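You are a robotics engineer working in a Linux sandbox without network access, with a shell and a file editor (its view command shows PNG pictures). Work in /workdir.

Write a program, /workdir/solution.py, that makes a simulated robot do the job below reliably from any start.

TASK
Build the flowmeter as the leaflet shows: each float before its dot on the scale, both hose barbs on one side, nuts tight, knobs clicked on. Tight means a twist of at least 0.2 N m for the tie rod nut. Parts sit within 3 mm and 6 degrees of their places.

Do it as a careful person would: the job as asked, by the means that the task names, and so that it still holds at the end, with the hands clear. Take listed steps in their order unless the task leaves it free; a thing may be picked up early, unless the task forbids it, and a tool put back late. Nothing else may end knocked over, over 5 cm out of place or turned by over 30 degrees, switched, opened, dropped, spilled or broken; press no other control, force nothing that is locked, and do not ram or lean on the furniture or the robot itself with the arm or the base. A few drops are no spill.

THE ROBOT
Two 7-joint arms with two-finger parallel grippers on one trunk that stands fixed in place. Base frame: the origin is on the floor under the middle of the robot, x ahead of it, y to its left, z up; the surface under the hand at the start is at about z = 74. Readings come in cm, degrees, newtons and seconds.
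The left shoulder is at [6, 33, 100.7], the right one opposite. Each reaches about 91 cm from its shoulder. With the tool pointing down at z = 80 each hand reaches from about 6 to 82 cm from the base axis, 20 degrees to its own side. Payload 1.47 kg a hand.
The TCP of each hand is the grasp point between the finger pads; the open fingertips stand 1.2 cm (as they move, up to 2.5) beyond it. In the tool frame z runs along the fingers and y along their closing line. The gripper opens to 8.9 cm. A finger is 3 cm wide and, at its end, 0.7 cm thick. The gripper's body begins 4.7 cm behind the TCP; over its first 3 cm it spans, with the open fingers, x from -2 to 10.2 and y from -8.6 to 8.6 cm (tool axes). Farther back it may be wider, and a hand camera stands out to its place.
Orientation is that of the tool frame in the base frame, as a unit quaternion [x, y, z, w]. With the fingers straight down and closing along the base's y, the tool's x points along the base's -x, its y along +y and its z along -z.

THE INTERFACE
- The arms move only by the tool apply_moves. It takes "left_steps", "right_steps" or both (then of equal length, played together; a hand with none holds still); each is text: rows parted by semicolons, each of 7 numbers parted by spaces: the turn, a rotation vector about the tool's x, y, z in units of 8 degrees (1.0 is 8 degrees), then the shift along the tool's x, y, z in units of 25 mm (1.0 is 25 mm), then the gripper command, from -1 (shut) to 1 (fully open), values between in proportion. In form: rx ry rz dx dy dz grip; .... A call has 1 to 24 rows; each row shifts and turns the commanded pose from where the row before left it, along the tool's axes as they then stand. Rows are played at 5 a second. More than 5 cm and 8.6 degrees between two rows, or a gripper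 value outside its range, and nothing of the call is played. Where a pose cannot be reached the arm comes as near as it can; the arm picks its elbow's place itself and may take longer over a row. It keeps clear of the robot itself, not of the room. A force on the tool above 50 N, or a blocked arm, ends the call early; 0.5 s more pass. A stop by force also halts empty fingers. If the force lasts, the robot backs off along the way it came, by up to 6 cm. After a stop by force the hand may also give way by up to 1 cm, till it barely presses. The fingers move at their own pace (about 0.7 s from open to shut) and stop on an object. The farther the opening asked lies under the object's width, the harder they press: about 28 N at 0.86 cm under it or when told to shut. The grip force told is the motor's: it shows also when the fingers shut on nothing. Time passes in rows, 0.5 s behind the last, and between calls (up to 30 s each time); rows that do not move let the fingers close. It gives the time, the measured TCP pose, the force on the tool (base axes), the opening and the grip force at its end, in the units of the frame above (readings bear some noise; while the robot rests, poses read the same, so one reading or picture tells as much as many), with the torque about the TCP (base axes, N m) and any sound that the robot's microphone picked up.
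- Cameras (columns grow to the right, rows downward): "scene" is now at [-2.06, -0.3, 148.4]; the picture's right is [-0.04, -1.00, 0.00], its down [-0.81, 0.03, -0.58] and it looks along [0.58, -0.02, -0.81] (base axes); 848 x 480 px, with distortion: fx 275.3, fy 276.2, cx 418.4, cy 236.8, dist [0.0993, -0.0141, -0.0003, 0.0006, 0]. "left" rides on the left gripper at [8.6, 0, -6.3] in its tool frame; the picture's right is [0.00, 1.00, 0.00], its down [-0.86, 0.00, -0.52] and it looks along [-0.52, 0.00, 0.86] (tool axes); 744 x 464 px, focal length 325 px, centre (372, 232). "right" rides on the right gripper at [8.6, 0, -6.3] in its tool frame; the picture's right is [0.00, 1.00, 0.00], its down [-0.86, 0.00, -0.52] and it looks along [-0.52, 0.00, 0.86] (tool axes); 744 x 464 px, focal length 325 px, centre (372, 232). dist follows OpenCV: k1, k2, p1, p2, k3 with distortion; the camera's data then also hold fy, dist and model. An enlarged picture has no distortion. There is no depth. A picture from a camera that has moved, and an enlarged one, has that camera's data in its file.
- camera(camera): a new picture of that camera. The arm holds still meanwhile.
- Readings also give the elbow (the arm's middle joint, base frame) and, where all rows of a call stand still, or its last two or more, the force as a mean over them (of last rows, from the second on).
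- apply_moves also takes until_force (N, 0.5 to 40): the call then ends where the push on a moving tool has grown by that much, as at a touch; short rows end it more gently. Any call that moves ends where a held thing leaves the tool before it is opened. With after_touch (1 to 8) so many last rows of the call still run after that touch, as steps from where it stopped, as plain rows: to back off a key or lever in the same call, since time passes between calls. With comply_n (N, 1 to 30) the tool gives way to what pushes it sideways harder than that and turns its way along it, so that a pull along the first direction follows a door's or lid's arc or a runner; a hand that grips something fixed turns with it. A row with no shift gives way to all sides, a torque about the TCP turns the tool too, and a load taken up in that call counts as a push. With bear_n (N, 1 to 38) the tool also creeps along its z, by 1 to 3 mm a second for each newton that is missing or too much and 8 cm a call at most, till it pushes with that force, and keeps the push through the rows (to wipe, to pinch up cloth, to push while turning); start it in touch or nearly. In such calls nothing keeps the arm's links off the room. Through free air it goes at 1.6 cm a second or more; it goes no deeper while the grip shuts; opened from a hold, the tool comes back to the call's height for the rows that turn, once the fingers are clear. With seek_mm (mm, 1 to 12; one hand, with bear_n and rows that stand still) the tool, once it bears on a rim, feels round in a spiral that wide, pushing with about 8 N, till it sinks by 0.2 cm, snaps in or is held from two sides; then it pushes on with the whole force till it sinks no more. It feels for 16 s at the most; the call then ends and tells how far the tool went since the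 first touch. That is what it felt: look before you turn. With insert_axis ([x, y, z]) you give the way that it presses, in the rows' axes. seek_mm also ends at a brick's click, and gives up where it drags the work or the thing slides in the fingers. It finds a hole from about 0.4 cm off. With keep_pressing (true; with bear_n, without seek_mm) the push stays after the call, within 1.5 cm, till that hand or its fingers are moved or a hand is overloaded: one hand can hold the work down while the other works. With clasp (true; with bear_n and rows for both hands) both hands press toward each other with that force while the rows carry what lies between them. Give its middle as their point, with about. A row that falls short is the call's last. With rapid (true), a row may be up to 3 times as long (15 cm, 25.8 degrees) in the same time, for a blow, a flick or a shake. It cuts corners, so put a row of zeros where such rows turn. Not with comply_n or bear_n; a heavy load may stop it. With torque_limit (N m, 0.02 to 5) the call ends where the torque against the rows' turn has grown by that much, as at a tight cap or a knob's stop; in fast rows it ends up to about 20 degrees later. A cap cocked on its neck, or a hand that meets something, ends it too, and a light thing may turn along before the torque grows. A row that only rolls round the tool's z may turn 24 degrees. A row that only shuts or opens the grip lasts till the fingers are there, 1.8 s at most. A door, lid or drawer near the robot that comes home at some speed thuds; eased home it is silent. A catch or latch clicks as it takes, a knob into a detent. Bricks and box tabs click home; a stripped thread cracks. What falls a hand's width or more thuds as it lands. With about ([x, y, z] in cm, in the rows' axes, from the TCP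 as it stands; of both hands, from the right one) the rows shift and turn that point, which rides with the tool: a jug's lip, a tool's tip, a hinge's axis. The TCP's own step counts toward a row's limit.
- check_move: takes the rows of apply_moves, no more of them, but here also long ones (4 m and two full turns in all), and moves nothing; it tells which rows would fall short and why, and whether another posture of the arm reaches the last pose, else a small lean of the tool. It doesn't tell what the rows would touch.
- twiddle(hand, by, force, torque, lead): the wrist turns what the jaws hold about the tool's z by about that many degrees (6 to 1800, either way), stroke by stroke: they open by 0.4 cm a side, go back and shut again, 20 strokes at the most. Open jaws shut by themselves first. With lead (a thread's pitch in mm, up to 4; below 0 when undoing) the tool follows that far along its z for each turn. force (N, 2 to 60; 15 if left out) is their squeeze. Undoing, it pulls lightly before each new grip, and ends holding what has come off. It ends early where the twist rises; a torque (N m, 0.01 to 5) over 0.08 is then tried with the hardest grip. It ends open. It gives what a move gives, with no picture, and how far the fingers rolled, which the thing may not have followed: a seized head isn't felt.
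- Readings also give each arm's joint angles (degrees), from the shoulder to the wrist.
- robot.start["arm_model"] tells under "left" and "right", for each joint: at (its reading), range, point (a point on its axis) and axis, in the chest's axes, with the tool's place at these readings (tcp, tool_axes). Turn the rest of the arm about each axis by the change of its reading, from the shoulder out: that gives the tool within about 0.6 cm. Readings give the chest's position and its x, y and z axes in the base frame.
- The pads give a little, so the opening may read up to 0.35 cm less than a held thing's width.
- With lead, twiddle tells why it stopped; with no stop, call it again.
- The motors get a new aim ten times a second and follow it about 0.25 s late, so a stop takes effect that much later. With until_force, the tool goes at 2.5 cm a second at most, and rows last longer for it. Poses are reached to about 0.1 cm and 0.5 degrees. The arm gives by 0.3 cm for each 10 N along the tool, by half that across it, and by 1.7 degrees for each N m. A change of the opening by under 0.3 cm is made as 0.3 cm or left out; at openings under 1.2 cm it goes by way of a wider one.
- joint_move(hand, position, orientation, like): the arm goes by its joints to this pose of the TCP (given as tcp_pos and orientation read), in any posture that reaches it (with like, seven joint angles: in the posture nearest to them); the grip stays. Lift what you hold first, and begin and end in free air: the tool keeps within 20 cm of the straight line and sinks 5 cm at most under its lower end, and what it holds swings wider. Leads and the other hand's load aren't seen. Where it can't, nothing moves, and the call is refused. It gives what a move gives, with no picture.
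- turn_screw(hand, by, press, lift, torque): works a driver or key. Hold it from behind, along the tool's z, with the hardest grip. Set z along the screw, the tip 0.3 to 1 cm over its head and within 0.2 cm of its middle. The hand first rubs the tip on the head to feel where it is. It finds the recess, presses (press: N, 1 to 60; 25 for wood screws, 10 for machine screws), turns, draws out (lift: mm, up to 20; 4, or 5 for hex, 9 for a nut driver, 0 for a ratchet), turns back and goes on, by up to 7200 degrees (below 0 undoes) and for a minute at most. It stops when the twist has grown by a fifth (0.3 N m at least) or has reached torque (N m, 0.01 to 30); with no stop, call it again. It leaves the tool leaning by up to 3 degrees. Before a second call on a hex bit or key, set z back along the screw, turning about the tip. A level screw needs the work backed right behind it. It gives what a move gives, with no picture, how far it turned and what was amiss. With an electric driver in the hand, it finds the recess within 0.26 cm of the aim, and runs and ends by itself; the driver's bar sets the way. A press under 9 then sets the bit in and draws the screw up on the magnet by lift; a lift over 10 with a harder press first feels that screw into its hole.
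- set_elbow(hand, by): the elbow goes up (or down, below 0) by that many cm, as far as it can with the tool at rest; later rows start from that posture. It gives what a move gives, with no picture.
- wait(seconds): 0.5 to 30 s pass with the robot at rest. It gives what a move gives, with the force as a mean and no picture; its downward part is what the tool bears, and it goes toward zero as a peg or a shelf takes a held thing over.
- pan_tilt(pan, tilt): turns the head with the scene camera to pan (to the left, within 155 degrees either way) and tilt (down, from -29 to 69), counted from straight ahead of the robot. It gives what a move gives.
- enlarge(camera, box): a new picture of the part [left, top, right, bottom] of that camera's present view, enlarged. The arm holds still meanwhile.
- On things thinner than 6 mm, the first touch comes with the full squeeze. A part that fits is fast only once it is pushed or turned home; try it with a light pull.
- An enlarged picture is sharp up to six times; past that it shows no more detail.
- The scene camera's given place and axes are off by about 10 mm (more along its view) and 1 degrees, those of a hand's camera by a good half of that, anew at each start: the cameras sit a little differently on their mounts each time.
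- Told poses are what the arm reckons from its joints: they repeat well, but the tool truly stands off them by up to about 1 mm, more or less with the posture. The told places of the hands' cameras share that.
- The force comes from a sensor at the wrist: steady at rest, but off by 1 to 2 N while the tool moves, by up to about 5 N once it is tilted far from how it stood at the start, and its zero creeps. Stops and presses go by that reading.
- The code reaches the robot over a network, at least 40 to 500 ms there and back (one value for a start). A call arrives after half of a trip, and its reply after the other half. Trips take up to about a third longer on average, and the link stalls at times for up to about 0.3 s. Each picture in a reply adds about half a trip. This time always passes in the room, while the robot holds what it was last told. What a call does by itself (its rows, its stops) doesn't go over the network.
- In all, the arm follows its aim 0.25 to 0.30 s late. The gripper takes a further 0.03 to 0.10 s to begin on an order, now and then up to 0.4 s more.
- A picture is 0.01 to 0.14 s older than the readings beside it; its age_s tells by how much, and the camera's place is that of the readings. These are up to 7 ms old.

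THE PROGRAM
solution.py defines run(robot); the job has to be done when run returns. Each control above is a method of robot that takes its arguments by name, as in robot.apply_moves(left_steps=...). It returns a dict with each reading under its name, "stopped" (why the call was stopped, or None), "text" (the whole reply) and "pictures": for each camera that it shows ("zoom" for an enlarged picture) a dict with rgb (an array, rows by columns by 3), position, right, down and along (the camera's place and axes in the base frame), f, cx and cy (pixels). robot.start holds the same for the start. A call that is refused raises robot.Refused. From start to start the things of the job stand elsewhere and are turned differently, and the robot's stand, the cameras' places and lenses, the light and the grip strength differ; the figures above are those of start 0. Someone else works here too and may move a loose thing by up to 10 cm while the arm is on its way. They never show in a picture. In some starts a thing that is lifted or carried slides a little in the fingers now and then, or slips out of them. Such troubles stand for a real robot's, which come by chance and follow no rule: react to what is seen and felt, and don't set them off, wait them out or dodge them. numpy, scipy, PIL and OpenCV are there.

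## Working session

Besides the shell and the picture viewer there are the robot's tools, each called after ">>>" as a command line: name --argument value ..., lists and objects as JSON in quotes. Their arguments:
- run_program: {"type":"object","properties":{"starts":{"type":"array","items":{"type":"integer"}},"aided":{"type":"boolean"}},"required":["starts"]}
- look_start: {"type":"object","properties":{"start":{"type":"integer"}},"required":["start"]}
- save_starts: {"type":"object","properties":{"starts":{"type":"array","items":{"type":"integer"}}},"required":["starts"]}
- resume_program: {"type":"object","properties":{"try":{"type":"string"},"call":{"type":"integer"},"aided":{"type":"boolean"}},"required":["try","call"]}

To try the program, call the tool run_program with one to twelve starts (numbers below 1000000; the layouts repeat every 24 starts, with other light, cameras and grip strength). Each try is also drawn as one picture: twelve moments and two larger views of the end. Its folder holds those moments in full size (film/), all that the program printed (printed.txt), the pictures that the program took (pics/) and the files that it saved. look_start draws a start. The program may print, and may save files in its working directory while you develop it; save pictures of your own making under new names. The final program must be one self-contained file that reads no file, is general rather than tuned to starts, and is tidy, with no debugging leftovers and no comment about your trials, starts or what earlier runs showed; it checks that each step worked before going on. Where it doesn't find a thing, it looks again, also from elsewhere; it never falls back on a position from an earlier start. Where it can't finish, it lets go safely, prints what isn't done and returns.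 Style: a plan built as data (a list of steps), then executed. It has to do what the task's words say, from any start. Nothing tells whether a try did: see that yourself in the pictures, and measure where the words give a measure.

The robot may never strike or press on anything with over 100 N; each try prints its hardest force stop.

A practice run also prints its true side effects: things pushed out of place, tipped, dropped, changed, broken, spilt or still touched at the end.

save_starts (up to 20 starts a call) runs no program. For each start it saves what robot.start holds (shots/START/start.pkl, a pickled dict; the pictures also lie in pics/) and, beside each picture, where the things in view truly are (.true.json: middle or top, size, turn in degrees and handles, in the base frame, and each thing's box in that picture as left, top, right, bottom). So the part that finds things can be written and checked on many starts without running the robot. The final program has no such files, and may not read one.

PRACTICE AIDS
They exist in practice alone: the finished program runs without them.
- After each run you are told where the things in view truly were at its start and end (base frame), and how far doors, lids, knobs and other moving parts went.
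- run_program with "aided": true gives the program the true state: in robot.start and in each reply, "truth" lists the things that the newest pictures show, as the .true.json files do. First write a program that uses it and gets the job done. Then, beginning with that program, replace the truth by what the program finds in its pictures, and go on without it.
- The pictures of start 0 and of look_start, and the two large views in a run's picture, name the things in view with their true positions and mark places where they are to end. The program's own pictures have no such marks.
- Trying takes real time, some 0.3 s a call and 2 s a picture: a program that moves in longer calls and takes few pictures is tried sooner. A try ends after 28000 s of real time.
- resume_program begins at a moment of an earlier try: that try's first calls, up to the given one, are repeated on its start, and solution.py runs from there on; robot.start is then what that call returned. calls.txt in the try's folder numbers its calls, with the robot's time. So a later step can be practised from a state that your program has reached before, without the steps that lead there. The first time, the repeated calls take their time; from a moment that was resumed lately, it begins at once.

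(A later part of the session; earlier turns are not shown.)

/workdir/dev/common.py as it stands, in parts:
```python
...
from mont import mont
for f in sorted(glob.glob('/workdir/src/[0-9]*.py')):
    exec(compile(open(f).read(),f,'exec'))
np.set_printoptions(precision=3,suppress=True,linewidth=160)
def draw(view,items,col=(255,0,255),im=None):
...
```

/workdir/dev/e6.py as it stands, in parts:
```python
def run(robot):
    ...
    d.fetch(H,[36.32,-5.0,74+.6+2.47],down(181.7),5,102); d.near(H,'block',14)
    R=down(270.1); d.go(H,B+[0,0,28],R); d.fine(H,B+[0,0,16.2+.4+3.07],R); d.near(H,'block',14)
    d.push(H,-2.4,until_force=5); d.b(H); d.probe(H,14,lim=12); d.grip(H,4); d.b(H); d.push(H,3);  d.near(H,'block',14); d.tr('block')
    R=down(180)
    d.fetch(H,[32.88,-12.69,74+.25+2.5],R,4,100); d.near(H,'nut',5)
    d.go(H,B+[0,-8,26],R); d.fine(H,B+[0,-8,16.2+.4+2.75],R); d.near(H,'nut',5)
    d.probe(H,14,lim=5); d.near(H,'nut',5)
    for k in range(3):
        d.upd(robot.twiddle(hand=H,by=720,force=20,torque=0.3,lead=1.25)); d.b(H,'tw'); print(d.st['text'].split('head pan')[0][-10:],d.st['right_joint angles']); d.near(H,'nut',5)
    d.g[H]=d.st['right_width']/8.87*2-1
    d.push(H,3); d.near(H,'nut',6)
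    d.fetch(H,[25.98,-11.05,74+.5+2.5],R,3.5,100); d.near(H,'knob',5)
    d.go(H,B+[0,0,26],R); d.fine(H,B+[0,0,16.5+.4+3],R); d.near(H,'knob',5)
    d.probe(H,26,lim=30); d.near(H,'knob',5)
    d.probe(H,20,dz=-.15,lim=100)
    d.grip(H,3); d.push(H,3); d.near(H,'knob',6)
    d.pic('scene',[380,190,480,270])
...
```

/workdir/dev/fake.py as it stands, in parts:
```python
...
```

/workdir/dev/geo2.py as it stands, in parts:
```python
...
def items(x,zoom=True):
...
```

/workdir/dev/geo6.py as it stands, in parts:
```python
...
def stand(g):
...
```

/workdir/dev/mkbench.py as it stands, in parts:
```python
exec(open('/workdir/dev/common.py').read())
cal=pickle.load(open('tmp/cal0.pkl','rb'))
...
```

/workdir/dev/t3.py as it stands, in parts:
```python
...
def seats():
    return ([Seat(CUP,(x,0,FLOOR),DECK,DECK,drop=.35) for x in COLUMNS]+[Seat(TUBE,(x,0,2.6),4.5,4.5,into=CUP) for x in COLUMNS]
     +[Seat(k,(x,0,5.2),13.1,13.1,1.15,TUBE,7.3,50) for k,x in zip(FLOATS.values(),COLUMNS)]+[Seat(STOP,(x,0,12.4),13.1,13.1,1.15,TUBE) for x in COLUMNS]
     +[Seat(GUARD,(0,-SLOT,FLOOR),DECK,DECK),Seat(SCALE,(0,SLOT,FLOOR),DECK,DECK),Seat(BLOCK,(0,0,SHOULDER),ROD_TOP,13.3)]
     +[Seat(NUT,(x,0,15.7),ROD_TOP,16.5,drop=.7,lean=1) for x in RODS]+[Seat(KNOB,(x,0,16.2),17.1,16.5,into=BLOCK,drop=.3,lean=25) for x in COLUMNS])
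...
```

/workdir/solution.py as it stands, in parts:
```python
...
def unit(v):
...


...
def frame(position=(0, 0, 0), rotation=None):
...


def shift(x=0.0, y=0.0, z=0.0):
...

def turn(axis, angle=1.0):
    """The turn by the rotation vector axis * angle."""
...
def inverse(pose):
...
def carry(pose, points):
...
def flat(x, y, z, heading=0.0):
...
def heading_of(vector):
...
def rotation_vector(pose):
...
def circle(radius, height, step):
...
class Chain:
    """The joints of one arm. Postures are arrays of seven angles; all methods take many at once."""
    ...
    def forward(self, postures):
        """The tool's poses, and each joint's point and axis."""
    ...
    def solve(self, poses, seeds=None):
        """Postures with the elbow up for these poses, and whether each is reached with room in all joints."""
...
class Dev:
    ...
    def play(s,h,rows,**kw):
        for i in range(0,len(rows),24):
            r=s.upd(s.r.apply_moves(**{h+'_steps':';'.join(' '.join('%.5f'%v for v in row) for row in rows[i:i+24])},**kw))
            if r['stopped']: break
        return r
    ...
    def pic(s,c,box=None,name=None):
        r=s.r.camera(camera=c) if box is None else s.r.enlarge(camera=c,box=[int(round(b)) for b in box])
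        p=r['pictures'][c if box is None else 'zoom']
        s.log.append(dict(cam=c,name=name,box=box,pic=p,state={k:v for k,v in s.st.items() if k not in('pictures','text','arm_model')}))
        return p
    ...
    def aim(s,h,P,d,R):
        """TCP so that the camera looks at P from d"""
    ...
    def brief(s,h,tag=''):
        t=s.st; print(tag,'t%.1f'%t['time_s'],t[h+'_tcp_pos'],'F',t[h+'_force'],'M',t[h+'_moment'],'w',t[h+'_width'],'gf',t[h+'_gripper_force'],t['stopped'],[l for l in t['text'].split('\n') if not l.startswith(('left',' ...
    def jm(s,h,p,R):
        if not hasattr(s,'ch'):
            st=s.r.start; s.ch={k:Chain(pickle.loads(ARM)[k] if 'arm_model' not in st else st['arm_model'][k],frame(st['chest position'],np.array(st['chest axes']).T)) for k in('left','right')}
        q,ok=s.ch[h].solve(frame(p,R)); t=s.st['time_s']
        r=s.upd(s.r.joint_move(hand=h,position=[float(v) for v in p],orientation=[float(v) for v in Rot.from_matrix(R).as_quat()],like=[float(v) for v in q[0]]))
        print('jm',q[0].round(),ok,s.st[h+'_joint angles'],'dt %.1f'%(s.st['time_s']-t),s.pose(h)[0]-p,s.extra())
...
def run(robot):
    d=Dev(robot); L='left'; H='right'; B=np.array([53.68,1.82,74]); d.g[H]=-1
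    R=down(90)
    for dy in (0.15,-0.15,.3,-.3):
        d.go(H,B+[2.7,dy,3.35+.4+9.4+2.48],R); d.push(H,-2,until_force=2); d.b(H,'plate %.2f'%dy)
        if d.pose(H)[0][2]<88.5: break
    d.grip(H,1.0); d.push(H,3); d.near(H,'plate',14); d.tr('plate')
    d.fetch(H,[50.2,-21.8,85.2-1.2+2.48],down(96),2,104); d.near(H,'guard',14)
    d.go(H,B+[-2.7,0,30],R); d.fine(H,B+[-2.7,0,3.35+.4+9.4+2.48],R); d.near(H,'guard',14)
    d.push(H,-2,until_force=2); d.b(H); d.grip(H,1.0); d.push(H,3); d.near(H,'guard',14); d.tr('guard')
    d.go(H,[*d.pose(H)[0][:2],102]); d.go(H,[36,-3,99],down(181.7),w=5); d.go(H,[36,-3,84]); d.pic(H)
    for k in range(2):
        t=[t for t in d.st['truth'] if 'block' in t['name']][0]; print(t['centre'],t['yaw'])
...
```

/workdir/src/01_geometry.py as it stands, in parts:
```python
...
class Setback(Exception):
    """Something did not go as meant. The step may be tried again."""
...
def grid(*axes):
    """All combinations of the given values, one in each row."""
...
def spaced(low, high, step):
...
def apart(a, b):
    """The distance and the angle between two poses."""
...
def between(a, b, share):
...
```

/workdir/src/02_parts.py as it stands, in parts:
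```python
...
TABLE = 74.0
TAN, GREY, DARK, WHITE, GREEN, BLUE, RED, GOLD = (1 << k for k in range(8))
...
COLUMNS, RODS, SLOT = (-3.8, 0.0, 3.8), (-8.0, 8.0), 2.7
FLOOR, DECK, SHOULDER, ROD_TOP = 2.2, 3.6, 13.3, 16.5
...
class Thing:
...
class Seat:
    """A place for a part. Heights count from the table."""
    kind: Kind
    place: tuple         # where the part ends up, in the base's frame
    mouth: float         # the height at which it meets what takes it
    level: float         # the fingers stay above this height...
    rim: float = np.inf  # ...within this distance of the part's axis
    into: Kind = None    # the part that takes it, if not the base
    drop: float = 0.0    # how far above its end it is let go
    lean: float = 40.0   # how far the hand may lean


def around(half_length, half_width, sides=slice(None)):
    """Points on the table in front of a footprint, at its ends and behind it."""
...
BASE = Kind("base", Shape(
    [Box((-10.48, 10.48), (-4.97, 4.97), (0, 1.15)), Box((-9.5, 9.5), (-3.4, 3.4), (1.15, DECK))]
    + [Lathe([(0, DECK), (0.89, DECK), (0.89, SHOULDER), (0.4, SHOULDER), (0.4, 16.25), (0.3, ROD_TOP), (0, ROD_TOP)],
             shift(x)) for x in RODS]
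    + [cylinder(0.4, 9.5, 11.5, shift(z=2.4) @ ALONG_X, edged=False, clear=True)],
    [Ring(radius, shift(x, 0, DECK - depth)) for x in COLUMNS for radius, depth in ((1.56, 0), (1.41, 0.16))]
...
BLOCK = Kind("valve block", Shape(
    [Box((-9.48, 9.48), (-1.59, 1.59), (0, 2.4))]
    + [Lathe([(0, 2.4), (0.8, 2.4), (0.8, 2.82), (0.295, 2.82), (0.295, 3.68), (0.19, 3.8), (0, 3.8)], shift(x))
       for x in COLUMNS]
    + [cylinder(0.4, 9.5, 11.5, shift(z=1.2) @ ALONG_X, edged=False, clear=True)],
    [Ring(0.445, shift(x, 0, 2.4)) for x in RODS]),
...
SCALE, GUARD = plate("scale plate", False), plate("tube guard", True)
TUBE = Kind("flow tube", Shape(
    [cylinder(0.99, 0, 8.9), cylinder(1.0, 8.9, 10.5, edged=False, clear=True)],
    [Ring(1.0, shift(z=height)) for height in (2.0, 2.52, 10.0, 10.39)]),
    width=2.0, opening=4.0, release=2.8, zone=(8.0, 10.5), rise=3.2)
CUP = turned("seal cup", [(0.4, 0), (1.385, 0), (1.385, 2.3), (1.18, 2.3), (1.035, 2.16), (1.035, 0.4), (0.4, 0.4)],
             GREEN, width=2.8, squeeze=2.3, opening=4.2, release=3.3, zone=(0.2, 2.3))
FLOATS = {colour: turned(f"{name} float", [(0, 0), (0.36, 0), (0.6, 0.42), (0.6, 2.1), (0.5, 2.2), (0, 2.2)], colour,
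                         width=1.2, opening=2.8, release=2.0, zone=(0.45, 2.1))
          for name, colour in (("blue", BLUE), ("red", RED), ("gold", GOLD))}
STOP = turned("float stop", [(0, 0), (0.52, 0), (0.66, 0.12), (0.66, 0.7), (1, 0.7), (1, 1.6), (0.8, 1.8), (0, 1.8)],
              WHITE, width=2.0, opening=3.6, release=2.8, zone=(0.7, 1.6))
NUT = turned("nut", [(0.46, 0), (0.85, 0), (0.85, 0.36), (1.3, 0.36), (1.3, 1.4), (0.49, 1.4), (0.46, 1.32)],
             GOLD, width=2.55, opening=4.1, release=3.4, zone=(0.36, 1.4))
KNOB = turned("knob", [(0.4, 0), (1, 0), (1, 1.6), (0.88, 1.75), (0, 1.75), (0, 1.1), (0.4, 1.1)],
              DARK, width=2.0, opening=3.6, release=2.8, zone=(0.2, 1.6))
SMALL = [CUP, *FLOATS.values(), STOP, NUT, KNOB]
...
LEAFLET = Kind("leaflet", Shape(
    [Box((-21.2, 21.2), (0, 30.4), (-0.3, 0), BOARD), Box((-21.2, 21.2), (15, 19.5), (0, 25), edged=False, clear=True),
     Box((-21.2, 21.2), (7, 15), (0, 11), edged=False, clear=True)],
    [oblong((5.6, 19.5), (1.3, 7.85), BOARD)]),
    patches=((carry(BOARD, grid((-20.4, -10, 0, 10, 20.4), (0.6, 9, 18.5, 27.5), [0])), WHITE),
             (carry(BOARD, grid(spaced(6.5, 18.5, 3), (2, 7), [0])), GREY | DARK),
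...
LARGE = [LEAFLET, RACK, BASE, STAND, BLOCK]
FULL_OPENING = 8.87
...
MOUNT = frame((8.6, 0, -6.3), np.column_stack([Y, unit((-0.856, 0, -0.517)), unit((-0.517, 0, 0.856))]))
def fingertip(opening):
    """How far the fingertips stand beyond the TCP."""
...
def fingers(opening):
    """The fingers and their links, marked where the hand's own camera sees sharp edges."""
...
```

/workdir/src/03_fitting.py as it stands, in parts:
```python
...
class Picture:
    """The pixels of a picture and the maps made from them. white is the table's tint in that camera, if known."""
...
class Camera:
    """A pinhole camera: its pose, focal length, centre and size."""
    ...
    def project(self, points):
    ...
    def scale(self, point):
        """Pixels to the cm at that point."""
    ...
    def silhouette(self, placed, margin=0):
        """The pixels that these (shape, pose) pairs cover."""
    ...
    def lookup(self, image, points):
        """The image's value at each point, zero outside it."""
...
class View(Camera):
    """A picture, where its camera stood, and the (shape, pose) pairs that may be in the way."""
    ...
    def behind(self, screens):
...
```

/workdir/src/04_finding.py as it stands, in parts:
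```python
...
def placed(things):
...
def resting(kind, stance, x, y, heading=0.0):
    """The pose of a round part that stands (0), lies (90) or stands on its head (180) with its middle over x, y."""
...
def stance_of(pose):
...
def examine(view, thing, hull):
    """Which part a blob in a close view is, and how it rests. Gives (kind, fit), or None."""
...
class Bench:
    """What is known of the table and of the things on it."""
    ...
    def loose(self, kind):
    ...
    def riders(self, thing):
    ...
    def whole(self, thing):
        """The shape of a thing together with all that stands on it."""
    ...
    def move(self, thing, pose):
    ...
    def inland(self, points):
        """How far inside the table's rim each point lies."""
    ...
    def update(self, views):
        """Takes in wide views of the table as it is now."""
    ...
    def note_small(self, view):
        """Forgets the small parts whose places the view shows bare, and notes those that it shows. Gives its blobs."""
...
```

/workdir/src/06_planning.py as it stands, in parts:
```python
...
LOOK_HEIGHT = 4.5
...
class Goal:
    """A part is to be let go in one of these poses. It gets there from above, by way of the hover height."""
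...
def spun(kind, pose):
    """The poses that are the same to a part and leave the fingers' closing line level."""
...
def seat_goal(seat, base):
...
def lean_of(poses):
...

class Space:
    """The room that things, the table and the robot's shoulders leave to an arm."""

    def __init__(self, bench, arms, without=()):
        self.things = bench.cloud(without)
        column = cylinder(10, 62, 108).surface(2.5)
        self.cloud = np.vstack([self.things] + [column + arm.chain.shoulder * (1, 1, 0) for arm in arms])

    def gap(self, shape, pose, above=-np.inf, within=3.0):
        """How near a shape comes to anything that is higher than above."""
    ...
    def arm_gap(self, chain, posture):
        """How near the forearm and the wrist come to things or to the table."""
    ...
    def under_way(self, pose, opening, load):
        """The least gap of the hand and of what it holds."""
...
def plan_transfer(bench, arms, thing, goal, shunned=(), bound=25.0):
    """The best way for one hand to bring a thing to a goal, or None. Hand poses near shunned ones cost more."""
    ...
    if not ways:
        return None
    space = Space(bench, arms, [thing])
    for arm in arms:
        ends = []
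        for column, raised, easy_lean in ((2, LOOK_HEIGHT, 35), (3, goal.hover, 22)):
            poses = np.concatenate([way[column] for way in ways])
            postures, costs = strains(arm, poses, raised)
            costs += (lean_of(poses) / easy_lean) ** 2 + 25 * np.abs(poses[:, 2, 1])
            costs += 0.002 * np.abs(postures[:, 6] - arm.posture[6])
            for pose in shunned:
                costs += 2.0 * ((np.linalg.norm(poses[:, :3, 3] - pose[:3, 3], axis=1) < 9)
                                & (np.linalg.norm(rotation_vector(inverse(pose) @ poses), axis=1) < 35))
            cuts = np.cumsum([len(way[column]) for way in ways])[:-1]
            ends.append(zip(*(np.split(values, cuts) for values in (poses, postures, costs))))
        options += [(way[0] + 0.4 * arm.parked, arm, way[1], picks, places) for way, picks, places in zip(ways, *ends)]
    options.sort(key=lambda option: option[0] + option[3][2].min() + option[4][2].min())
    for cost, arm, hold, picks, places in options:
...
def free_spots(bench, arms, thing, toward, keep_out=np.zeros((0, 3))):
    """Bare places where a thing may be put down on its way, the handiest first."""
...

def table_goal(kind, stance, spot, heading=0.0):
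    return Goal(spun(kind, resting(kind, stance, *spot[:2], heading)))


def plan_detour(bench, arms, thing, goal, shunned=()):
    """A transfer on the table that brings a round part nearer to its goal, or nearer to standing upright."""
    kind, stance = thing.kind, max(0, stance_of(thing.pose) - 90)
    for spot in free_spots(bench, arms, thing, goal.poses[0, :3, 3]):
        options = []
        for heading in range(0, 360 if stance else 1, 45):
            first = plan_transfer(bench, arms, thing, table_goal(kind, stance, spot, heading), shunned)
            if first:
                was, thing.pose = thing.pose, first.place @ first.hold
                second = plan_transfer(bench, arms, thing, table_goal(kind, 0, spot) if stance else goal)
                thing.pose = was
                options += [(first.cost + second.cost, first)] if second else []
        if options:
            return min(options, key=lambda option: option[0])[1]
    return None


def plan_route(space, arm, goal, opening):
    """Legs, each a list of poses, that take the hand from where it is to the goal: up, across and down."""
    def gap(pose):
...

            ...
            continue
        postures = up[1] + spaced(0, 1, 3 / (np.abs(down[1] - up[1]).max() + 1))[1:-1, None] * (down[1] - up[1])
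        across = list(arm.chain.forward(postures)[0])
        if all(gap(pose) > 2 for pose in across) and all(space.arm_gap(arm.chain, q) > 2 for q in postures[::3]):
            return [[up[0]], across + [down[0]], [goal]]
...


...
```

```bash
cd /workdir; cat > src/07_arm.py <<'E'


# ---------------------------------------------------------------- the arms

class Link:
    """The robot's controls and its latest readings."""

    def __init__(self, robot):
        self.robot, self.readings = robot, dict(robot.start)

    def call(self, control, **arguments):
        try:
            reply = getattr(self.robot, control)(**arguments)
        except self.robot.Refused as refusal:
            raise Setback(f"{control} was refused: {refusal}") from refusal
        self.readings.update(reply)
        return reply


class Arm:
    """One arm with its gripper and camera. aim and opening are what it was last told; load is what it holds."""

    def __init__(self, link, side):
        self.link, self.side = link, side
        start = link.readings
        self.chain = Chain(start["arm_model"][side],
                           frame(start["chest position"], np.transpose(start["chest axes"])))
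        self.aim, self.opening, self.load, self.parked = self.pose, FULL_OPENING, None, False
        self.mount, self.table, self.lens = MOUNT, None, None

    def read(self, name):
        return np.array(self.link.readings[f"{self.side}_{name}"], float)

    @property
    def pose(self):
        return frame(self.read("tcp_pos"), Rotation.from_quat(self.read("orientation")).as_matrix())

    @property
    def posture(self):
        return self.read("joint angles")

    @property
    def width(self):
        return float(self.read("width"))

    def holds(self, kind):
        """Whether the fingers have stopped on a thing of that kind's width."""
        least = kind.squeeze + 0.04 if kind.squeeze else kind.width - min(0.35, kind.width / 2)
        return least < self.width < kind.width + 0.25

    def play(self, targets, **options):
        """Moves by one row to each target. Tells why it was stopped, if it was."""
        for first in range(0, len(targets), 24):
            rows = []
            for target in targets[first:first + 24]:
                change, self.aim = inverse(self.aim) @ target, target
                row = *rotation_vector(change) / 8, *change[:3, 3] / 2.5, 2 * self.opening / FULL_OPENING - 1
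                rows.append(" ".join(f"{number:.6f}" for number in row))
            try:
                stopped = self.link.call("apply_moves", **{f"{self.side}_steps": ";".join(rows)}, **options)["stopped"]
            except Setback:
                self.aim = self.pose
                raise
            if stopped:
                self.aim = self.pose
                return stopped
        return None

    def rows_along(self, poses, step):
        """Evenly spaced targets from the present aim through the poses."""
        poses = [self.aim, *poses]
        marks = np.cumsum([0] + [max(np.divide(apart(a, b), (step, 8))) + 1e-9 for a, b in zip(poses, poses[1:])])
        places = np.interp(spaced(0, marks[-1], 1)[1:], marks, np.arange(len(poses)))
        return [between(poses[k], poses[k + 1], place - k)
                for place, k in zip(places, np.minimum(places.astype(int), len(poses) - 2))]

    def follow(self, *legs, step=4.5):
        """Moves through free air along legs of poses, with a short halt at each corner."""
        start, targets = self.aim, []
        for leg in legs:
            if len(leg) > 1 or max(apart(self.aim, leg[0])) > 0.01:
                targets += [self.aim] * bool(targets) + self.rows_along(leg, step)
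                self.aim = targets[-1]
        self.aim = start
        stopped = self.play(targets)
        distance, angle = apart(self.aim, self.pose)
        if stopped or distance > 0.7 or angle > 3:
            self.aim = self.pose
            raise Setback(f"the {self.side} hand did not arrive: {stopped or 'it fell short'}")

    def rise(self, height, step=1.5):
        self.follow([shift(z=height) @ self.aim], step=step)

    def settle(self, goal, point):
        """Goes to a pose, and trims what is left of the error at a point that rides with the tool."""
        self.follow([goal], step=1.5)
        for _ in range(3):
            error = carry(goal, point) - carry(self.pose, point)
            if np.linalg.norm(error[:2]) < 0.04:
                break
            self.play([shift(*error[:2]) @ self.aim])

    def feel(self, goal, force, step):
        """Moves until the push on the tool has grown by that force. Tells whether it did."""
        return bool(self.play(self.rows_along([goal], step), until_force=force))

    def grip(self, opening):
        self.opening = opening
        self.play([self.aim])

    def wrench(self):
        """The force on the resting tool, and the moment about the TCP in N cm."""
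        self.link.call("wait", seconds=0.5)
        return self.read("mean force"), 100 * self.read("moment")

    def raise_elbow(self):
        """Brings the elbow back up if it has wandered to a side."""
        if abs(self.posture[2]) > 30:
            self.link.call("set_elbow", hand=self.side, by=25)
            self.aim = self.pose

    def heard(self, *words):
        return any(word in line for line in self.link.readings["text"].splitlines() for word in words
                   if line.startswith("heard"))

    def camera_at(self, pose):
        return Camera(pose @ self.mount, *self.lens)

    def snap(self, point=None, span=None):
        """A picture: the whole of the camera's view, or enlarged to show span cm around a point."""
        if point is None:
            picture = Picture(self.link.call("camera", camera=self.side)["pictures"][self.side], self.table)
            self.table, self.lens = picture.table, (picture.f, picture.centre, picture.size)
            return picture
        camera = self.camera_at(self.pose)
        half = camera.size * np.clip(span * camera.scale(point) / camera.size[1], 1 / 6, 1) / 2
        middle = np.clip(camera.project(point), half, camera.size - half)
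        box = [int(round(edge)) for edge in (*(middle - half), *(middle + half))]
        return Picture(self.link.call("enlarge", camera=self.side, box=box)["pictures"]["zoom"], self.table)

    def view_of(self, picture):
        """The view for a picture that has just been taken, with the fingers in its way."""
        return View(picture, self.pose @ self.mount, [(fingers(round(self.width, 2)), self.pose)])

    def look(self, point=None, span=None):
        return self.view_of(self.snap(point, span))

    def calibrate(self):
        """Finds how the camera sits on the hand from the look of the fingers. Gives a wide view, taken first."""
        wide, pose, width = self.snap(), self.pose, self.width
        self.mount, _ = calibrate([(wide, width)])
        for opening in (3.5, 2.5, 4.5):
            self.grip(opening)
            close = self.snap(carry(self.pose, 1.2 * Z), 5.5)
            self.mount, support = calibrate([(wide, width), (close, self.width)])
            if support > 0.6:
                return View(wide, pose @ self.mount, [(fingers(width), pose)])
        raise Setback(f"the {self.side} camera does not show the fingers clearly")
E
cat > src/08_cell.py <<'E'


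# ---------------------------------------------------------------- moving about, and looking for things

STOCK = {BASE: 1, LEAFLET: 1, CUP: 3, TUBE: 3, STOP: 3, GUARD: 1, SCALE: 1, BLOCK: 1, NUT: 2, KNOB: 3,
         **{kind: 1 for kind in FLOATS.values()}}
HIGH = TABLE + 32


class Cell:
    """The two arms at the bench. One of them works while the other is parked."""

    def __init__(self, robot):
        self.link = Link(robot)
        self.arms = [Arm(self.link, side) for side in ("left", "right")]
        self.bench = Bench()
        self.ahead = robot.start["head pan, tilt"][0]

    def travel(self, arm, goal, opening):
        """Takes a hand to a pose by a free way, once the other one is parked."""
        for other in self.arms:
            if other is not arm:
                self.park(other)
        arm.parked = False
        self.move_over(arm, goal, opening)

    def move_over(self, arm, goal, opening):
        space = Space(self.bench, self.arms)
        distance, angle = apart(arm.aim, goal)
        widest = max(opening, arm.opening, key=lambda width: width) if not arm.load else arm.load.kind.width
        if distance < 2.5 and angle < 9 and space.under_way(goal, widest, arm.load) > 0.3:
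            arm.opening = opening
            arm.follow([goal], step=1.5)
            return
        arm.raise_elbow()
        up, across, down = plan_route(space, arm, goal, widest)
        arm.opening = opening
        arm.follow(up, across, down)

    def park(self, arm):
        if not arm.parked:
            bearing = self.ahead + 80 * np.sign(arm.chain.shoulder[1])
            spot = flat(*arm.chain.shoulder[:2], HIGH, bearing) @ shift(42) @ turn(X, 180)
            self.move_over(arm, spot, arm.opening)
            arm.parked = True

    def viewpoints(self, arm):
        """Poses over the table from which the hand's camera looks down."""
        poses = np.array([flat(*arm.chain.shoulder[:2], height, bearing) @ shift(reach) @ turn(Y, -lean) @ turn(X, 180)
                          for bearing, reach, lean, height in grid(range(-120, 121, 15), (28, 40, 52, 64), (10, 40),
                                                                   [HIGH])])
        poses = poses[self.bench.inland(poses[:, :3, 3] + 22 * unit(poses[:, :3, 0] * (1, 1, 0))) > 0]
        return poses[arm.chain.solve(poses)[1] < 1.5] if len(poses) else poses

    def survey(self, done, near=None, views=(), limit=7):
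        """Looks at the table from one place after another, most of all near a point, until done() holds."""
        views, cells = list(views), GROUND.reshape(*GROUND_SHAPE, 3)[::4, ::4].reshape(-1, 3)
        for count in range(limit + 1):
            if views:
                self.bench.update(views)
            if done() or count == limit:
                break
            reach = np.min([np.linalg.norm((cells - arm.chain.shoulder)[:, :2], axis=1) for arm in self.arms], axis=0)
            worth = (reach < 88) * np.clip(1 + self.bench.inland(cells) / 12, 0, 1)
            if near is not None:
                worth *= 0.01 + np.exp(-0.5 * (np.linalg.norm((cells - near)[:, :2], axis=1) / 12) ** 2)
            for view in views:
                seen = view.lookup(view.colours, cells) * (view.scale(cells) > 5)
                worth *= np.select([seen == TAN, seen > 0], [0.05, 0.5], 1)
            options = []
            for arm in self.arms:
                clear = ~arm.camera_at(np.eye(4)).silhouette([(fingers(1.5), np.eye(4))], 10)
                for pose in self.viewpoints(arm):
                    camera = arm.camera_at(pose)
                    gain = worth @ (camera.lookup(clear, cells) * np.clip(camera.scale(cells) - 5, 0, 3))
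                    fresh = all(np.linalg.norm(camera.eye - view.eye) > 9 for view in views)
                    options.append((gain * fresh * (1 - 0.2 * arm.parked), arm, pose))
            _, arm, pose = max(options, key=lambda option: option[0], default=(0, None, None))
            if arm is None:
                raise Setback("the table is not in sight")
            self.travel(arm, pose, 1.5)
            views.append(arm.look())
        return done()

    def stocked(self):
        return all(len(self.bench.loose(kind)) >= count for kind, count in STOCK.items())

    def need(self, kind, near=None):
        """The loose things of a kind, searched for if none is known."""
        if not self.bench.loose(kind) and not self.survey(lambda: bool(self.bench.loose(kind)), near):
            raise Setback(f"no {kind.name} is to be found")
        return self.bench.loose(kind)

    def refit(self, thing, views, doubt=FLAT_DOUBT):
        """Measures a large thing anew in close views. If they do not show it there, it counts as lost."""
        others = [other for other in self.bench.things if thing not in (other, other.on)
                  and np.linalg.norm(other.middle - thing.middle) < 30]
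        found = fit([view.behind(placed(others)) for view in views], self.bench.whole(thing), thing.pose, doubt,
                    (0, 0, 0.15, 0.25, 0.25, 0), tries=2)
        log("refit", thing.kind.name, found, inverse(thing.pose) @ found.pose)  # DEV
        if found.support < 0.45 or found.tested < 100:
            thing.lost = True
            raise Setback(f"the {thing.kind.name} is not where it was")
        self.bench.move(thing, found.pose)

    def inspect(self, arm, thing):
        """Measures a thing from above before it is taken."""
        if thing.kind.colour and not thing.on:
            view = arm.look(thing.middle, 11)
            seen = [(other, hull) for other, hull in self.bench.note_small(view)
                    if other.kind.colour == thing.kind.colour and np.linalg.norm(other.middle - thing.middle) < 4]
            thing, hull = min(seen, key=lambda pair: np.linalg.norm(pair[0].middle - thing.middle),
                              default=(thing, None))
            result = examine(view, thing, hull) if seen else None
            if not result:
                self.bench.things = [other for other in self.bench.things if other is not thing]
                raise Setback(f"the {thing.kind.name} is not where it was")
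            log("examine", result[0].name, result[1], result[1].pose)  # DEV
            thing.kind, thing.pose = result[0], result[1].pose
            return thing
        wide = arm.look()
        self.refit(thing.on or thing, [wide])
        if thing.on:
            others = placed(other for other in self.bench.things if other is not thing
                            and thing.on in (other, other.on))
            close = arm.look(carry(thing.pose, thing.kind.shape.high[2] * Z), 6 if thing.kind.round else 12)
            found = fit([wide.behind(others), close.behind(others)], thing.kind.shape, thing.pose,
                        (0.4, 0.3, 0, 0, 0, 0), (0, 0, 0.05, 1.5, 1, 0.5 * (not thing.kind.round)))
            log("inspect", thing.kind.name, found, inverse(thing.pose) @ found.pose)  # DEV
            if found.support < 0.35:
                self.bench.things.remove(thing)
                raise Setback(f"the {thing.kind.name} is not where it was")
            thing.pose = found.pose
        return thing
E
cat > src/09_skills.py <<'E'


# ---------------------------------------------------------------- taking, placing and fastening

SEARCH = np.vstack([circle(radius, 0, 1)[0][order] for radius, order in
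                    ((0.13, [0, 6, 3, 9]), (0.24, [1, 7, 4, 10, 2, 8, 5, 11]))])


class Builder(Cell):
    """The skills that the plan's steps name. Each one checks its work and raises Setback if it has failed."""

    def __init__(self, robot):
        super().__init__(robot)
        self.shunned = []
        self.floats = []

    # -- taking a thing

    def choose(self, things, goal):
        """The best transfer of one of the things to the goal; failing that, one that prepares for it."""
        direct = [plan_transfer(self.bench, self.arms, thing, goal, self.shunned) for thing in things]
        if any(direct):
            return min(filter(None, direct), key=lambda transfer: transfer.cost)
        for thing in things:
            detour = thing.kind.round and plan_detour(self.bench, self.arms, thing, goal, self.shunned)
            if detour:
                return detour
        raise Setback(f"there is no way to bring the {things[0].kind.name} to its place")

    def fetch(self, things, goal):
        """Takes one of the things for the goal, after a close look at it. Gives the transfer that it has begun."""
        transfer, kind = self.choose(things, goal), things[0].kind
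        for _ in range(4):
            arm, looked_from = transfer.arm, transfer.pick
            self.watch = transfer.thing.middle
            self.shunned.append(transfer.pick)
            self.travel(arm, shift(z=LOOK_HEIGHT) @ transfer.pick, kind.opening)
            thing = self.inspect(arm, transfer.thing)
            self.shunned.pop()
            if thing.kind is not kind:
                raise Setback(f"what seemed a {kind.name} is a {thing.kind.name}")
            transfer = self.choose([thing], goal)
            log("plan", transfer)  # DEV
            distance, angle = apart(looked_from, transfer.pick)
            if transfer.arm is arm and distance < 2.5 and angle < 17:
                self.shunned.append(transfer.pick)
                self.grasp(transfer)
                return transfer
        raise Setback(f"no hold on the {kind.name} is settled on")

    def grasp(self, transfer):
        arm, thing, kind = transfer.arm, transfer.thing, transfer.thing.kind
        arm.follow([shift(z=LOOK_HEIGHT - 1) @ transfer.pick], step=1.5)
        if arm.feel(transfer.pick, 6, 0.4):
            raise Setback(f"the fingers met something on their way down to the {kind.name}")
        arm.settle(transfer.pick, inverse(transfer.pick)[:3] @ np.append(thing.middle, 1))
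        arm.grip(kind.squeeze)
        log("grip", kind.name, arm.width, arm.read("gripper_force"), arm.read("force"))  # DEV
        if not arm.holds(kind):
            arm.grip(kind.opening)
            raise Setback(f"the fingers did not close on the {kind.name}")
        hold = inverse(arm.pose) @ transfer.pick @ transfer.hold
        hold[1, 3] = 0
        arm.load = Thing(kind, frame(hold[:3, 3], transfer.hold[:3, :3]))
        self.bench.things.remove(thing)
        arm.rise(kind.rise, step=0.6)
        self.check_load(arm)

    def check_load(self, arm):
        if not arm.holds(arm.load.kind):
            raise Setback(f"the {arm.load.kind.name} has slipped out of the fingers")

    # -- putting it down

    def measure_hold(self, arm, views):
        """Finds how the load sits in the fingers."""
        kind, pose = arm.load.kind, arm.pose @ arm.load.pose
        pivot = pose @ frame(inverse(arm.load.pose)[:3] @ (0, 0, fingertip(kind.width) - 0.7, 1))
        found = fit(views, kind.shape, pose, (0.3, 0, 0.3, 0, 4, 0), (0, 0.05, 0, 0.7, 0, 0.3 * (not kind.round)), pivot)
        log("hold", kind.name, found, inverse(pose) @ found.pose)  # DEV
        if found.support < 0.4:
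            found = fit(views, kind.shape, pose, (1, 0, 1.2, 0, 20, 0), (0, 0.05, 0, 0.7, 0, 0), pivot, tries=5)
            log("hold again", kind.name, found, inverse(pose) @ found.pose)  # DEV
        if found.support < 0.35:
            raise Setback(f"the {kind.name} does not show in the fingers")
        arm.load.pose = inverse(arm.pose) @ found.pose

    def bring(self, transfer, aside=0.0):
        """Carries the load to just above its goal and looks at both. Gives the views, and the load's pose to be."""
        arm, kind, target = transfer.arm, transfer.thing.kind, transfer.place @ transfer.hold
        self.shunned.append(transfer.place)
        sideways = aside * target[:3, 1] * np.sign(target[:3, 1] @ (arm.chain.shoulder - target[:3, 3]))
        self.travel(arm, shift(*sideways, ) @ shift(z=transfer.goal.hover) @ transfer.place, arm.opening)
        self.check_load(arm)
        near_end = 0 if kind.round else (kind.shape.high[0] - 1) * np.sign(arm.load.pose[0, 0])
        tip = carry(arm.pose @ arm.load.pose, near_end * X)
        views = [arm.look(), arm.look(tip - 0.8 * Z - sideways / 2, 6.5 + aside)]
        self.measure_hold(arm, views)
        return [view.behind([(kind.shape, arm.pose @ arm.load.pose)]) for view in views], target

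    def let_go(self, arm, height, **where):
        """Opens the fingers and lifts them clear. Gives the thing as it is thought to stand."""
        kind = arm.load.kind
        thing = Thing(kind, arm.pose @ arm.load.pose, **where)
        arm.load = None
        self.bench.things.append(thing)
        arm.grip(kind.release)
        arm.rise(height, step=0.6)
        return thing

    def set_down(self, transfer):
        """Ends a transfer on the table."""
        arm, kind = transfer.arm, transfer.thing.kind
        _, target = self.bring(transfer)
        tool = target @ inverse(arm.load.pose)
        arm.follow([shift(z=0.6) @ tool], step=1.5)
        arm.feel(shift(z=-0.3) @ tool, 2.5, 0.08)
        log("set down", kind.name, (arm.pose @ arm.load.pose - target)[:3, 3])  # DEV
        self.let_go(arm, LOOK_HEIGHT - 1)

    def insert(self, arm, seat, target):
        """Feels the load down into its seat, giving way to whatever it lands on."""
        tip, kind = arm.load.pose[:3, 3], seat.kind
        entry = seat.mouth - seat.place[2] - seat.drop
        tool, offset, trials = target @ inverse(arm.load.pose), np.zeros(3), iter(SEARCH)
        for _ in range(12):
            arm.settle(shift(*offset) @ shift(z=entry + 0.4) @ tool, tip)
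            force, moment = arm.wrench()
            log("insert from", carry(arm.pose, tip) - target[:3, 3], force)  # DEV
            for _ in range(4):
                short = carry(arm.pose, tip)[2] - target[2, 3] + (0.3 if seat.firm else 0)
                touched = arm.feel(shift(z=-short) @ arm.aim, 4, 0.12)
                error = carry(arm.pose, tip) - target[:3, 3]
                log("  felt", touched, error, arm.read("force") - force, 100 * arm.read("moment") - moment)  # DEV
                self.check_load(arm)
                if error[2] < seat.slack:
                    return
                push, twist = np.subtract(arm.wrench(), (force, moment))
                log("  wrench", push, twist)  # DEV
                if np.linalg.norm(push[:2]) < 1.0 and error[2] > entry - 0.25:
                    break
                offset = offset + 0.07 * unit(push * (1, 1, 0))
                arm.play([shift(*0.07 * unit(push * (1, 1, 0))) @ arm.aim])
            twist = twist - np.cross(arm.pose[:3, :3] @ tip, push)
            lever = np.cross(Z, twist) @ target[:3, 0] / max(push[2], 1.5)
            if kind in (SCALE, GUARD) and abs(lever) > 2.5:
                offset = offset - 0.13 * np.sign(lever) * target[:3, 0]
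            else:
                offset = target[:3, :3] @ next(trials)
        raise Setback(f"the {kind.name} does not go in")

    def place(self, seat):
        """Fetches a part and puts it into its seat. Gives the arm and the part."""
        for _ in range(5):
            base, = self.need(BASE, self.watch)
            goal = seat_goal(seat, base.pose)
            transfer = self.fetch(self.need(seat.kind, self.watch), goal)
            if transfer.goal is goal:
                break
            self.set_down(transfer)
        else:
            raise Setback(f"the {seat.kind.name} does not come to stand as it should")
        arm, was = transfer.arm, base.pose
        self.watch = base.middle
        views, target = self.bring(transfer, aside=4.0 * (seat.kind is BLOCK))
        self.refit(base, views)
        target = base.pose @ inverse(was) @ target
        if seat.into in (CUP, TUBE):
            target = frame(self.mouth_offset(base, seat, views[1])) @ target
        arm.follow([shift(z=goal.hover) @ target @ inverse(arm.load.pose)], step=1.5)
        self.insert(arm, seat, target)
        return arm, target

    def part_at(self, base, kind, seat):
        return next(thing for thing in self.bench.riders(base)
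                    if thing.kind is kind and thing.seat and thing.seat.place[0] == seat.place[0])

    def mouth_offset(self, base, seat, view):
        """How far the mouth of the cup or tube at a seat is off the seat's axis."""
        taker = self.part_at(base, seat.into, seat)
        others = placed(thing for thing in self.bench.things if base in (thing, thing.on) and thing is not taker)
        found = fit([view.behind(others)], taker.kind.shape, taker.pose, (0.3, 0.3, 0, 0, 0, 0))
        log("mouth", taker.kind.name, found, inverse(taker.pose) @ found.pose)  # DEV
        if found.support < 0.35:
            raise Setback(f"the {taker.kind.name} does not show in its place")
        return (carry(found.pose, taker.kind.shape.high[2] * Z) - carry(base.pose, (*seat.place[:2], seat.mouth))) \
            * (1, 1, 0)

    def verify(self, arm, thing, seat):
        """Checks in a picture that a part sits in its seat, and books it as built in."""
        base, kind = self.bench.one(BASE), thing.kind
        seated = frame(carry(base.pose, seat.place), thing.pose[:3, :3] if kind.round else base.pose[:3, :3])
        if kind.round:
            seated = base.pose @ shift(*seat.place) @ turn(Z, heading_of(base.pose[:3, :3].T @ thing.pose[:3, 0]))
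        others = placed(other for other in self.bench.things if base in (other, other.on) and other is not thing)
        top = carry(seated, kind.shape.high[2] * Z)
        view = (arm.look(top, 7) if kind.round else arm.look()).behind(others)
        found = fit([view], kind.shape, seated, (0, 0, 0.9, 0, 0, 0), (0.06, 0.06, 0, 1.5, 1.5, 0.5 * (not kind.round)),
                    pivot=seated)
        distance, angle = apart(seated, found.pose)
        log("verify", kind.name, found, inverse(seated) @ found.pose)  # DEV
        thing.on, thing.pose = base, seated
        thing.seat = seat
        return found.support > 0.35 and distance < 0.3 and angle < 5

    def install(self, seat):
        arm, _ = self.place(seat)
        thing = self.let_go(arm, 3.0)
        if not self.verify(arm, thing, seat):
            log("NOT VERIFIED")  # DEV

    def screw_on(self, seat):
        arm, target = self.place(seat)
        log("nut hold", arm.load.pose[:3, 3])  # DEV
        for _ in range(6):
            reply = self.link.call("twiddle", hand=arm.side, by=1440, force=20, torque=0.3, lead=1.25)
            arm.aim, arm.opening = arm.pose, arm.width
            log("twiddle", reply["stopped"], extra(reply), (arm.pose @ arm.load.pose - target)[:3, 3])  # DEV
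            if reply["stopped"] or "twist" in reply["text"]:
                break
        thing = self.let_go(arm, 3.0)
        if not self.verify(arm, thing, seat):
            log("NOT VERIFIED")  # DEV

    def click_on(self, seat):
        arm, target = self.place(seat)
        thing = self.let_go(arm, 2.5)
        arm.grip(0.0)
        top = carry(target, KNOB.shape.high[2] * Z)
        press = frame(top, arm.aim[:3, :3]) @ shift(z=-fingertip(0))
        arm.follow([shift(z=0.7) @ press], step=1.0)
        touched = arm.feel(shift(z=-3) @ press, 32, 0.15)
        log("press", touched, extra(self.link.readings), arm.pose[:3, 3] - press[:3, 3], arm.read("force"))  # DEV
        arm.follow([shift(z=2.5) @ press], step=1.0)
        arm.grip(KNOB.release)
        if not self.verify(arm, thing, seat):
            log("NOT VERIFIED")  # DEV

    # -- before and after

    def look_round(self):
        """Calibrates the hands' cameras and finds the things of the job."""
        views = [arm.calibrate() for arm in self.arms]
        self.watch = None
        self.survey(self.stocked, views=views)
        self.need(BASE)

    def stand_back(self):
        for arm in self.arms:
            self.park(arm)
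E
cat > src/10_plan.py <<'E'


# ---------------------------------------------------------------- the plan

@dataclass
class Step:
    name: str
    skill: callable
    seat: Seat = None


PLAN = [
    Step("look round", Builder.look_round),
    *(Step(f"seal cup {n}", Builder.install, Seat(CUP, (x, 0, FLOOR), DECK, DECK, drop=0.35, firm=False))
      for n, x in enumerate(COLUMNS, 1)),
    *(Step(f"flow tube {n}", Builder.install, Seat(TUBE, (x, 0, 2.6), 4.5, 4.5, into=CUP))
      for n, x in enumerate(COLUMNS, 1)),
    *(Step(f"float {n}", Builder.install, Seat(kind, (x, 0, 5.2), 13.1, 13.1, 1.15, TUBE, 7.3, 50, firm=False))
      for n, (kind, x) in enumerate(zip(FLOATS.values(), COLUMNS), 1)),
    *(Step(f"float stop {n}", Builder.install, Seat(STOP, (x, 0, 12.4), 13.1, 13.1, 1.15, TUBE))
      for n, x in enumerate(COLUMNS, 1)),
    Step("tube guard", Builder.install, Seat(GUARD, (0, -SLOT, FLOOR), DECK, DECK)),
    Step("scale plate", Builder.install, Seat(SCALE, (0, SLOT, FLOOR), DECK, DECK)),
    Step("valve block", Builder.install, Seat(BLOCK, (0, 0, SHOULDER), ROD_TOP, SHOULDER)),
    *(Step(f"nut {n}", Builder.screw_on, Seat(NUT, (x, 0, 15.7), ROD_TOP, ROD_TOP, drop=0.7, lean=1))
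      for n, x in enumerate(RODS, 1)),
    *(Step(f"knob {n}", Builder.click_on, Seat(KNOB, (x, 0, 16.2), 17.1, 16.5, into=BLOCK, drop=0.3, lean=25))
      for n, x in enumerate(COLUMNS, 1)),
    Step("stand back", Builder.stand_back),
]


def run(robot):
    builder = Builder(robot)
    steps = begin(builder, PLAN)  # DEV
    for step in steps:
        for attempt in range(3):
            try:
                mark(builder, step)  # DEV
                step.skill(builder, *[step.seat] * bool(step.seat))
                builder.shunned = []
                break
            except Setback as setback:
                print(f"{step.name}: {setback}")
                if any(arm.load for arm in builder.arms):
                    return
        else:
            return
E
python - <<'E'
p='/workdir/src/02_parts.py'; s=open(p).read()
s=s.replace('''    lean: float = 40.0   # how far the hand may lean
''','''    lean: float = 40.0   # how far the hand may lean
    firm: bool = True    # whether it is lowered until it bears on something
    slack: float = 0.25  # how much higher than that it may come to rest
''')
open(p,'w').write(s)
p='/workdir/src/06_planning.py'; s=open(p).read()
s=s.replace('''            costs += (lean_of(poses) / easy_lean) ** 2 + 25 * np.abs(poses[:, 2, 1])
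            costs += 0.002 * np.abs(postures[:, 6] - arm.posture[6])
            for pose in shunned:
                costs += 2.0 * ((np.linalg.norm(poses[:, :3, 3] - pose[:3, 3], axis=1) < 9)
                                & (np.linalg.norm(rotation_vector(inverse(pose) @ poses), axis=1) < 35))
''','''            costs += (lean_of(poses) / easy_lean) ** 2 + 0.15 * (lean_of(poses) > 3) + 25 * np.abs(poses[:, 2, 1])
            costs += 0.002 * np.abs(postures[:, 6] - arm.posture[6]) + 0.6 * ~alike(poses, arm.aim, 5)
            costs += 2.0 * sum(alike(poses, pose, 35) for pose in shunned)
''')
s=s.replace('''class Space:''','''def alike(poses, pose, angle):
    """Which of the poses are near that pose and turned from it by less than the angle."""
    return ((np.linalg.norm(poses[:, :3, 3] - pose[:3, 3], axis=1) < 9)
            & (np.linalg.norm(rotation_vector(inverse(pose) @ poses), axis=1) < angle))


class Space:''')
a=s.index('def plan_detour'); b=s.index('def plan_route')
s=s[:a]+'''def plan_detour(bench, arms, thing, goal, shunned=()):
    """A transfer on the table that brings a round part nearer to standing upright, or to a handier place."""
    kind, now = thing.kind, stance_of(thing.pose)
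    for stance in sorted({max(0, now - 90), now}):
        for spot in free_spots(bench, arms, thing, goal.poses[0, :3, 3]):
            options = []
            for heading in range(0, 360 if stance == 90 else 1, 45):
                first = plan_transfer(bench, arms, thing, table_goal(kind, stance, spot, heading), shunned)
                if first:
                    was, thing.pose = thing.pose, first.place @ first.hold
                    second = plan_transfer(bench, arms, thing, table_goal(kind, stance - 90, spot) if stance else goal)
                    thing.pose = was
                    options += [(first.cost + second.cost, first)] if second else []
            if options:
                return min(options, key=lambda option: option[0])[1]
    return None


'''+s[b:]
s=s.replace("return Goal(spun(kind, resting(kind, stance, *spot[:2], heading)))","headings = range(0, 360, 30) if stance == 90 and heading is None else [heading or 0]\n    return Goal(np.concatenate([spun(kind, resting(kind, stance, *spot[:2], heading)) for heading in headings]))").replace("def table_goal(kind, stance, spot, heading=0.0):","def table_goal(kind, stance, spot, heading=None):")
s=s.replace('''        postures = up[1] + spaced(0, 1, 3 / (np.abs(down[1] - up[1]).max() + 1))[1:-1, None] * (down[1] - up[1])
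        across = list(arm.chain.forward(postures)[0])
        if all(gap(pose) > 2 for pose in across) and all(space.arm_gap(arm.chain, q) > 2 for q in postures[::3]):''','''        postures = up[1] + spaced(0, 1, 3 / (np.abs(down[1] - up[1]).max() + 1))[1:, None] * (down[1] - up[1])
        across = list(arm.chain.forward(postures)[0])[:-1]
        if all(gap(pose) > 2 for pose in across) and all(space.arm_gap(arm.chain, q) > 2 for q in postures[::3]):''')
open(p,'w').write(s)
E
cat > dev/hooks.py <<'E'


# DEV hooks
import pickle, base64, zlib, time
np.set_printoptions(precision=2, suppress=True, linewidth=200)
_B = [None]; _REC = []
def extra(reply):
    return [l[:200] for l in reply['text'].split('\n') if l and not l.startswith(('left', 'right', 'time_s', 'chest', 'head pan'))]
def _fmt(a):
    if isinstance(a, Fit): return 'sup %.2f/%d' % (a.support, a.tested)
    if isinstance(a, Transfer): return '%s %s cost %.1f lean %.0f/%.0f pick %s hdg %.0f/%.0f hold %s to %s' % (a.arm.side, a.thing.kind.name, a.cost, lean_of(a.pick), lean_of(a.place), a.pick[:3, 3], heading_of(a.pick[:3, 0]), heading_of(a.place[:3, 0]), a.hold[:3, 3], a.place[:3, 3])
    if isinstance(a, np.ndarray) and a.shape == (4, 4): return '%s rot %s' % (a[:3, 3], rotation_vector(a).round(1))
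    return str(a)
def log(*a):
    b = _B[0]
    print('   [%d %.0fs]' % (len(_REC), b.link.readings['time_s']) if b else '', *map(_fmt, a))
_KINDS = {k.name: k for k in SMALL + LARGE + [TUBE, SCALE, GUARD]}
def _dump(b):
    T = b.bench.things; seats = [s.seat for s in PLAN]
    ix = lambda t: next((k for k, o in enumerate(T) if o is t), None)
    return dict(calls=len(_REC), things=[(t.kind.name, t.pose, ix(t.on), next((k for k, s in enumerate(seats) if s is t.seat), None) if t.seat else None, t.lost) for t in T],
                bare=np.packbits(b.bench.bare), rim=b.bench.rim, floats=[k.name for k in b.floats], ahead=b.ahead,
                arms=[dict(aim=a.aim, opening=a.opening, parked=a.parked, mount=a.mount, table=a.table, lens=a.lens) for a in b.arms])
def _load(b, d):
    T = [Thing(_KINDS[n], p, None, None if s is None else PLAN[s].seat, l) for n, p, o, s, l in d['things']]
    for t, e in zip(T, d['things']): t.on = None if e[2] is None else T[e[2]]
    b.bench.things = T; b.bench.bare = np.unpackbits(d['bare'])[:len(GROUND)] > 0; b.bench.rim = d['rim']; b.floats = [_KINDS[n] for n in d['floats']]; b.ahead = d['ahead']; b.watch = None
    for a, e in zip(b.arms, d['arms']): a.__dict__.update(e)
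_STATES = {}
def mark(b, step):
    if step.name not in _STATES:
        _STATES[step.name] = _dump(b)
        print('== %s  call %d  t %.0f' % (step.name, len(_REC), b.link.readings['time_s']))
_call = Link.call
def _rec_call(self, control, **kw):
    r = _call(self, control, **kw)
    e = {k: v for k, v in r.items() if k not in ('pictures', 'arm_model')}
    e['pictures'] = {c: {**{k: v for k, v in p.items() if k != 'rgb'}, 'sum': int(np.asarray(p['rgb'], np.int64).sum())} for c, p in r.get('pictures', {}).items()}
    _REC.append(dict(control=control, kw=kw, reply=e, aims=[a.aim for a in _B[0].arms], mounts=[a.mount for a in _B[0].arms]))
    x = [l for l in extra(r) if control in ('apply_moves', 'set_elbow', 'joint_move') and 'until' not in l]
    if x and (r['stopped'] is None or 'until_force' not in kw or any('heard' in l for l in x)): log('  robot:', r['stopped'], x)
    return r
Link.call = _rec_call
def begin(b, plan):
    _B[0] = b
    if RESUME:
        d = pickle.loads(zlib.decompress(base64.b64decode(RESUME))); _load(b, d)
    names = [s.name for s in plan]
    return [s for s in plan[names.index(FIRST) if FIRST else 0:names.index(LAST) + 1 if LAST else None] if not any(s.name.startswith(k) for k in SKIP)]
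_run = run
def run(robot):
    t = time.process_time()
    try:
        _run(robot)
    finally:
        b = _B[0]; _STATES['end'] = _dump(b)
        print('END t %.0f cpu %.0f calls %d' % (b.link.readings['time_s'], time.process_time() - t, len(_REC)))
        start = {k: v for k, v in robot.start.items() if k != 'pictures'}
        pickle.dump(dict(start=start, calls=_REC, states=_STATES, opts=(RESUME, FIRST, LAST, SKIP)), open('rec.pkl', 'wb'))
E
cat > build.py <<'E'
"""build.py [final] [first=STEP] [last=STEP] [skip=a,b] [from=RUNDIR]"""
import glob,sys,pickle,base64,zlib,re
o=dict(a.split('=') if '=' in a else (a,1) for a in sys.argv[1:])
s=''.join(open(f).read() for f in sorted(glob.glob('/workdir/src/[0-9]*.py')))
if 'final' in o:
    s=s.replace("    steps = begin(builder, PLAN)  # DEV\n","").replace("for step in steps:","for step in PLAN:").replace("enumerate(steps)","enumerate(PLAN)")
    s=''.join(l for l in s.splitlines(True) if not l.rstrip().endswith('# DEV'))
else:
    res=None
    if 'from' in o:
        d=pickle.load(open(glob.glob('/workdir/runs/'+o['from']+'*/rec.pkl')[0],'rb'))['states'][o['first']]; res=base64.b64encode(zlib.compress(pickle.dumps(d))).decode(); print('resume at call',d['calls'])
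    s+=open('/workdir/dev/hooks.py').read()+'RESUME, FIRST, LAST, SKIP = %r, %r, %r, %r\n'%(res,o.get('first'),o.get('last'),[k for k in o.get('skip','').split(',') if k])
open('/workdir/solution.py','w').write(s); compile(s,'s','exec'); print(len(s.splitlines()),'lines')
E
python - <<'E'
p='/workdir/dev/common.py'; s=open(p).read()
s=s.replace("np.set_printoptions","exec(compile(open('/workdir/dev/hooks.py').read(),'/workdir/dev/hooks.py','exec')); RESUME=FIRST=LAST=None; SKIP=[]\nnp.set_printoptions")
open(p,'w').write(s)
E
sed -i 's/drop=.35)/drop=.35,firm=False)/' dev/t3.py; python dev/t3.py 0 17; python build.py last="seal cup 2"
```

```text
0 [53. -3.] 98 36s cup:r 23/23 6.2 h98 | cup:r 7/7 3.5 h86 | cup:l 23/23 7.7 h98 | tube:l 0/0 1.8 h99 | tube:l 0/0 1.1 h102 | tube:l 0/0 1.7 h105 | floa:FAIL | floa:l 0/0 1.9 h93 | floa:l 0/0 1.1 h95 | stop:r 0/0 2.5 h95 | stop:l 0/0 2.4 h93 | stop:l 0/0 2.6 h97 | guar:r 0/0 4.2 h105 | plat:r 0/0 3.6 h105 | bloc:r 0/0 2.0 h95 | nut:r 0/0 1.6 h96 | nut:r 0/0 1.6 h98 | knob:r 0/0 1.7 h96 | knob:r 0/0 1.7 h98 | knob:r 0/0 2.3 h96
17 [47. -7.] -90 17s cup:l 23/23 6.5 h98 | cup:r 8/8 3.2 h84 | cup:r 23/23 6.4 h98 | tube:r 0/0 1.8 h105 | tube:l 0/0 1.8 h105 | tube:l 0/0 1.2 h102 | floa:r 8/8 2.8 h97 | floa:r 0/0 1.6 h95 | floa:l 0/0 2.3 h95 | stop:r 0/0 2.3 h95 | stop:l 0/0 2.4 h95 | stop:FAIL | guar:r 0/0 4.0 h105 | plat:r 0/0 3.4 h91 | bloc:r 0/0 2.4 h95 | nut:r 0/0 1.6 h98 | nut:r 0/0 2.4 h96 | knob:r 0/0 1.7 h96 | knob:l 0/0 1.8 h96 | knob:l 0/0 1.1 h96
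1872 lines
```

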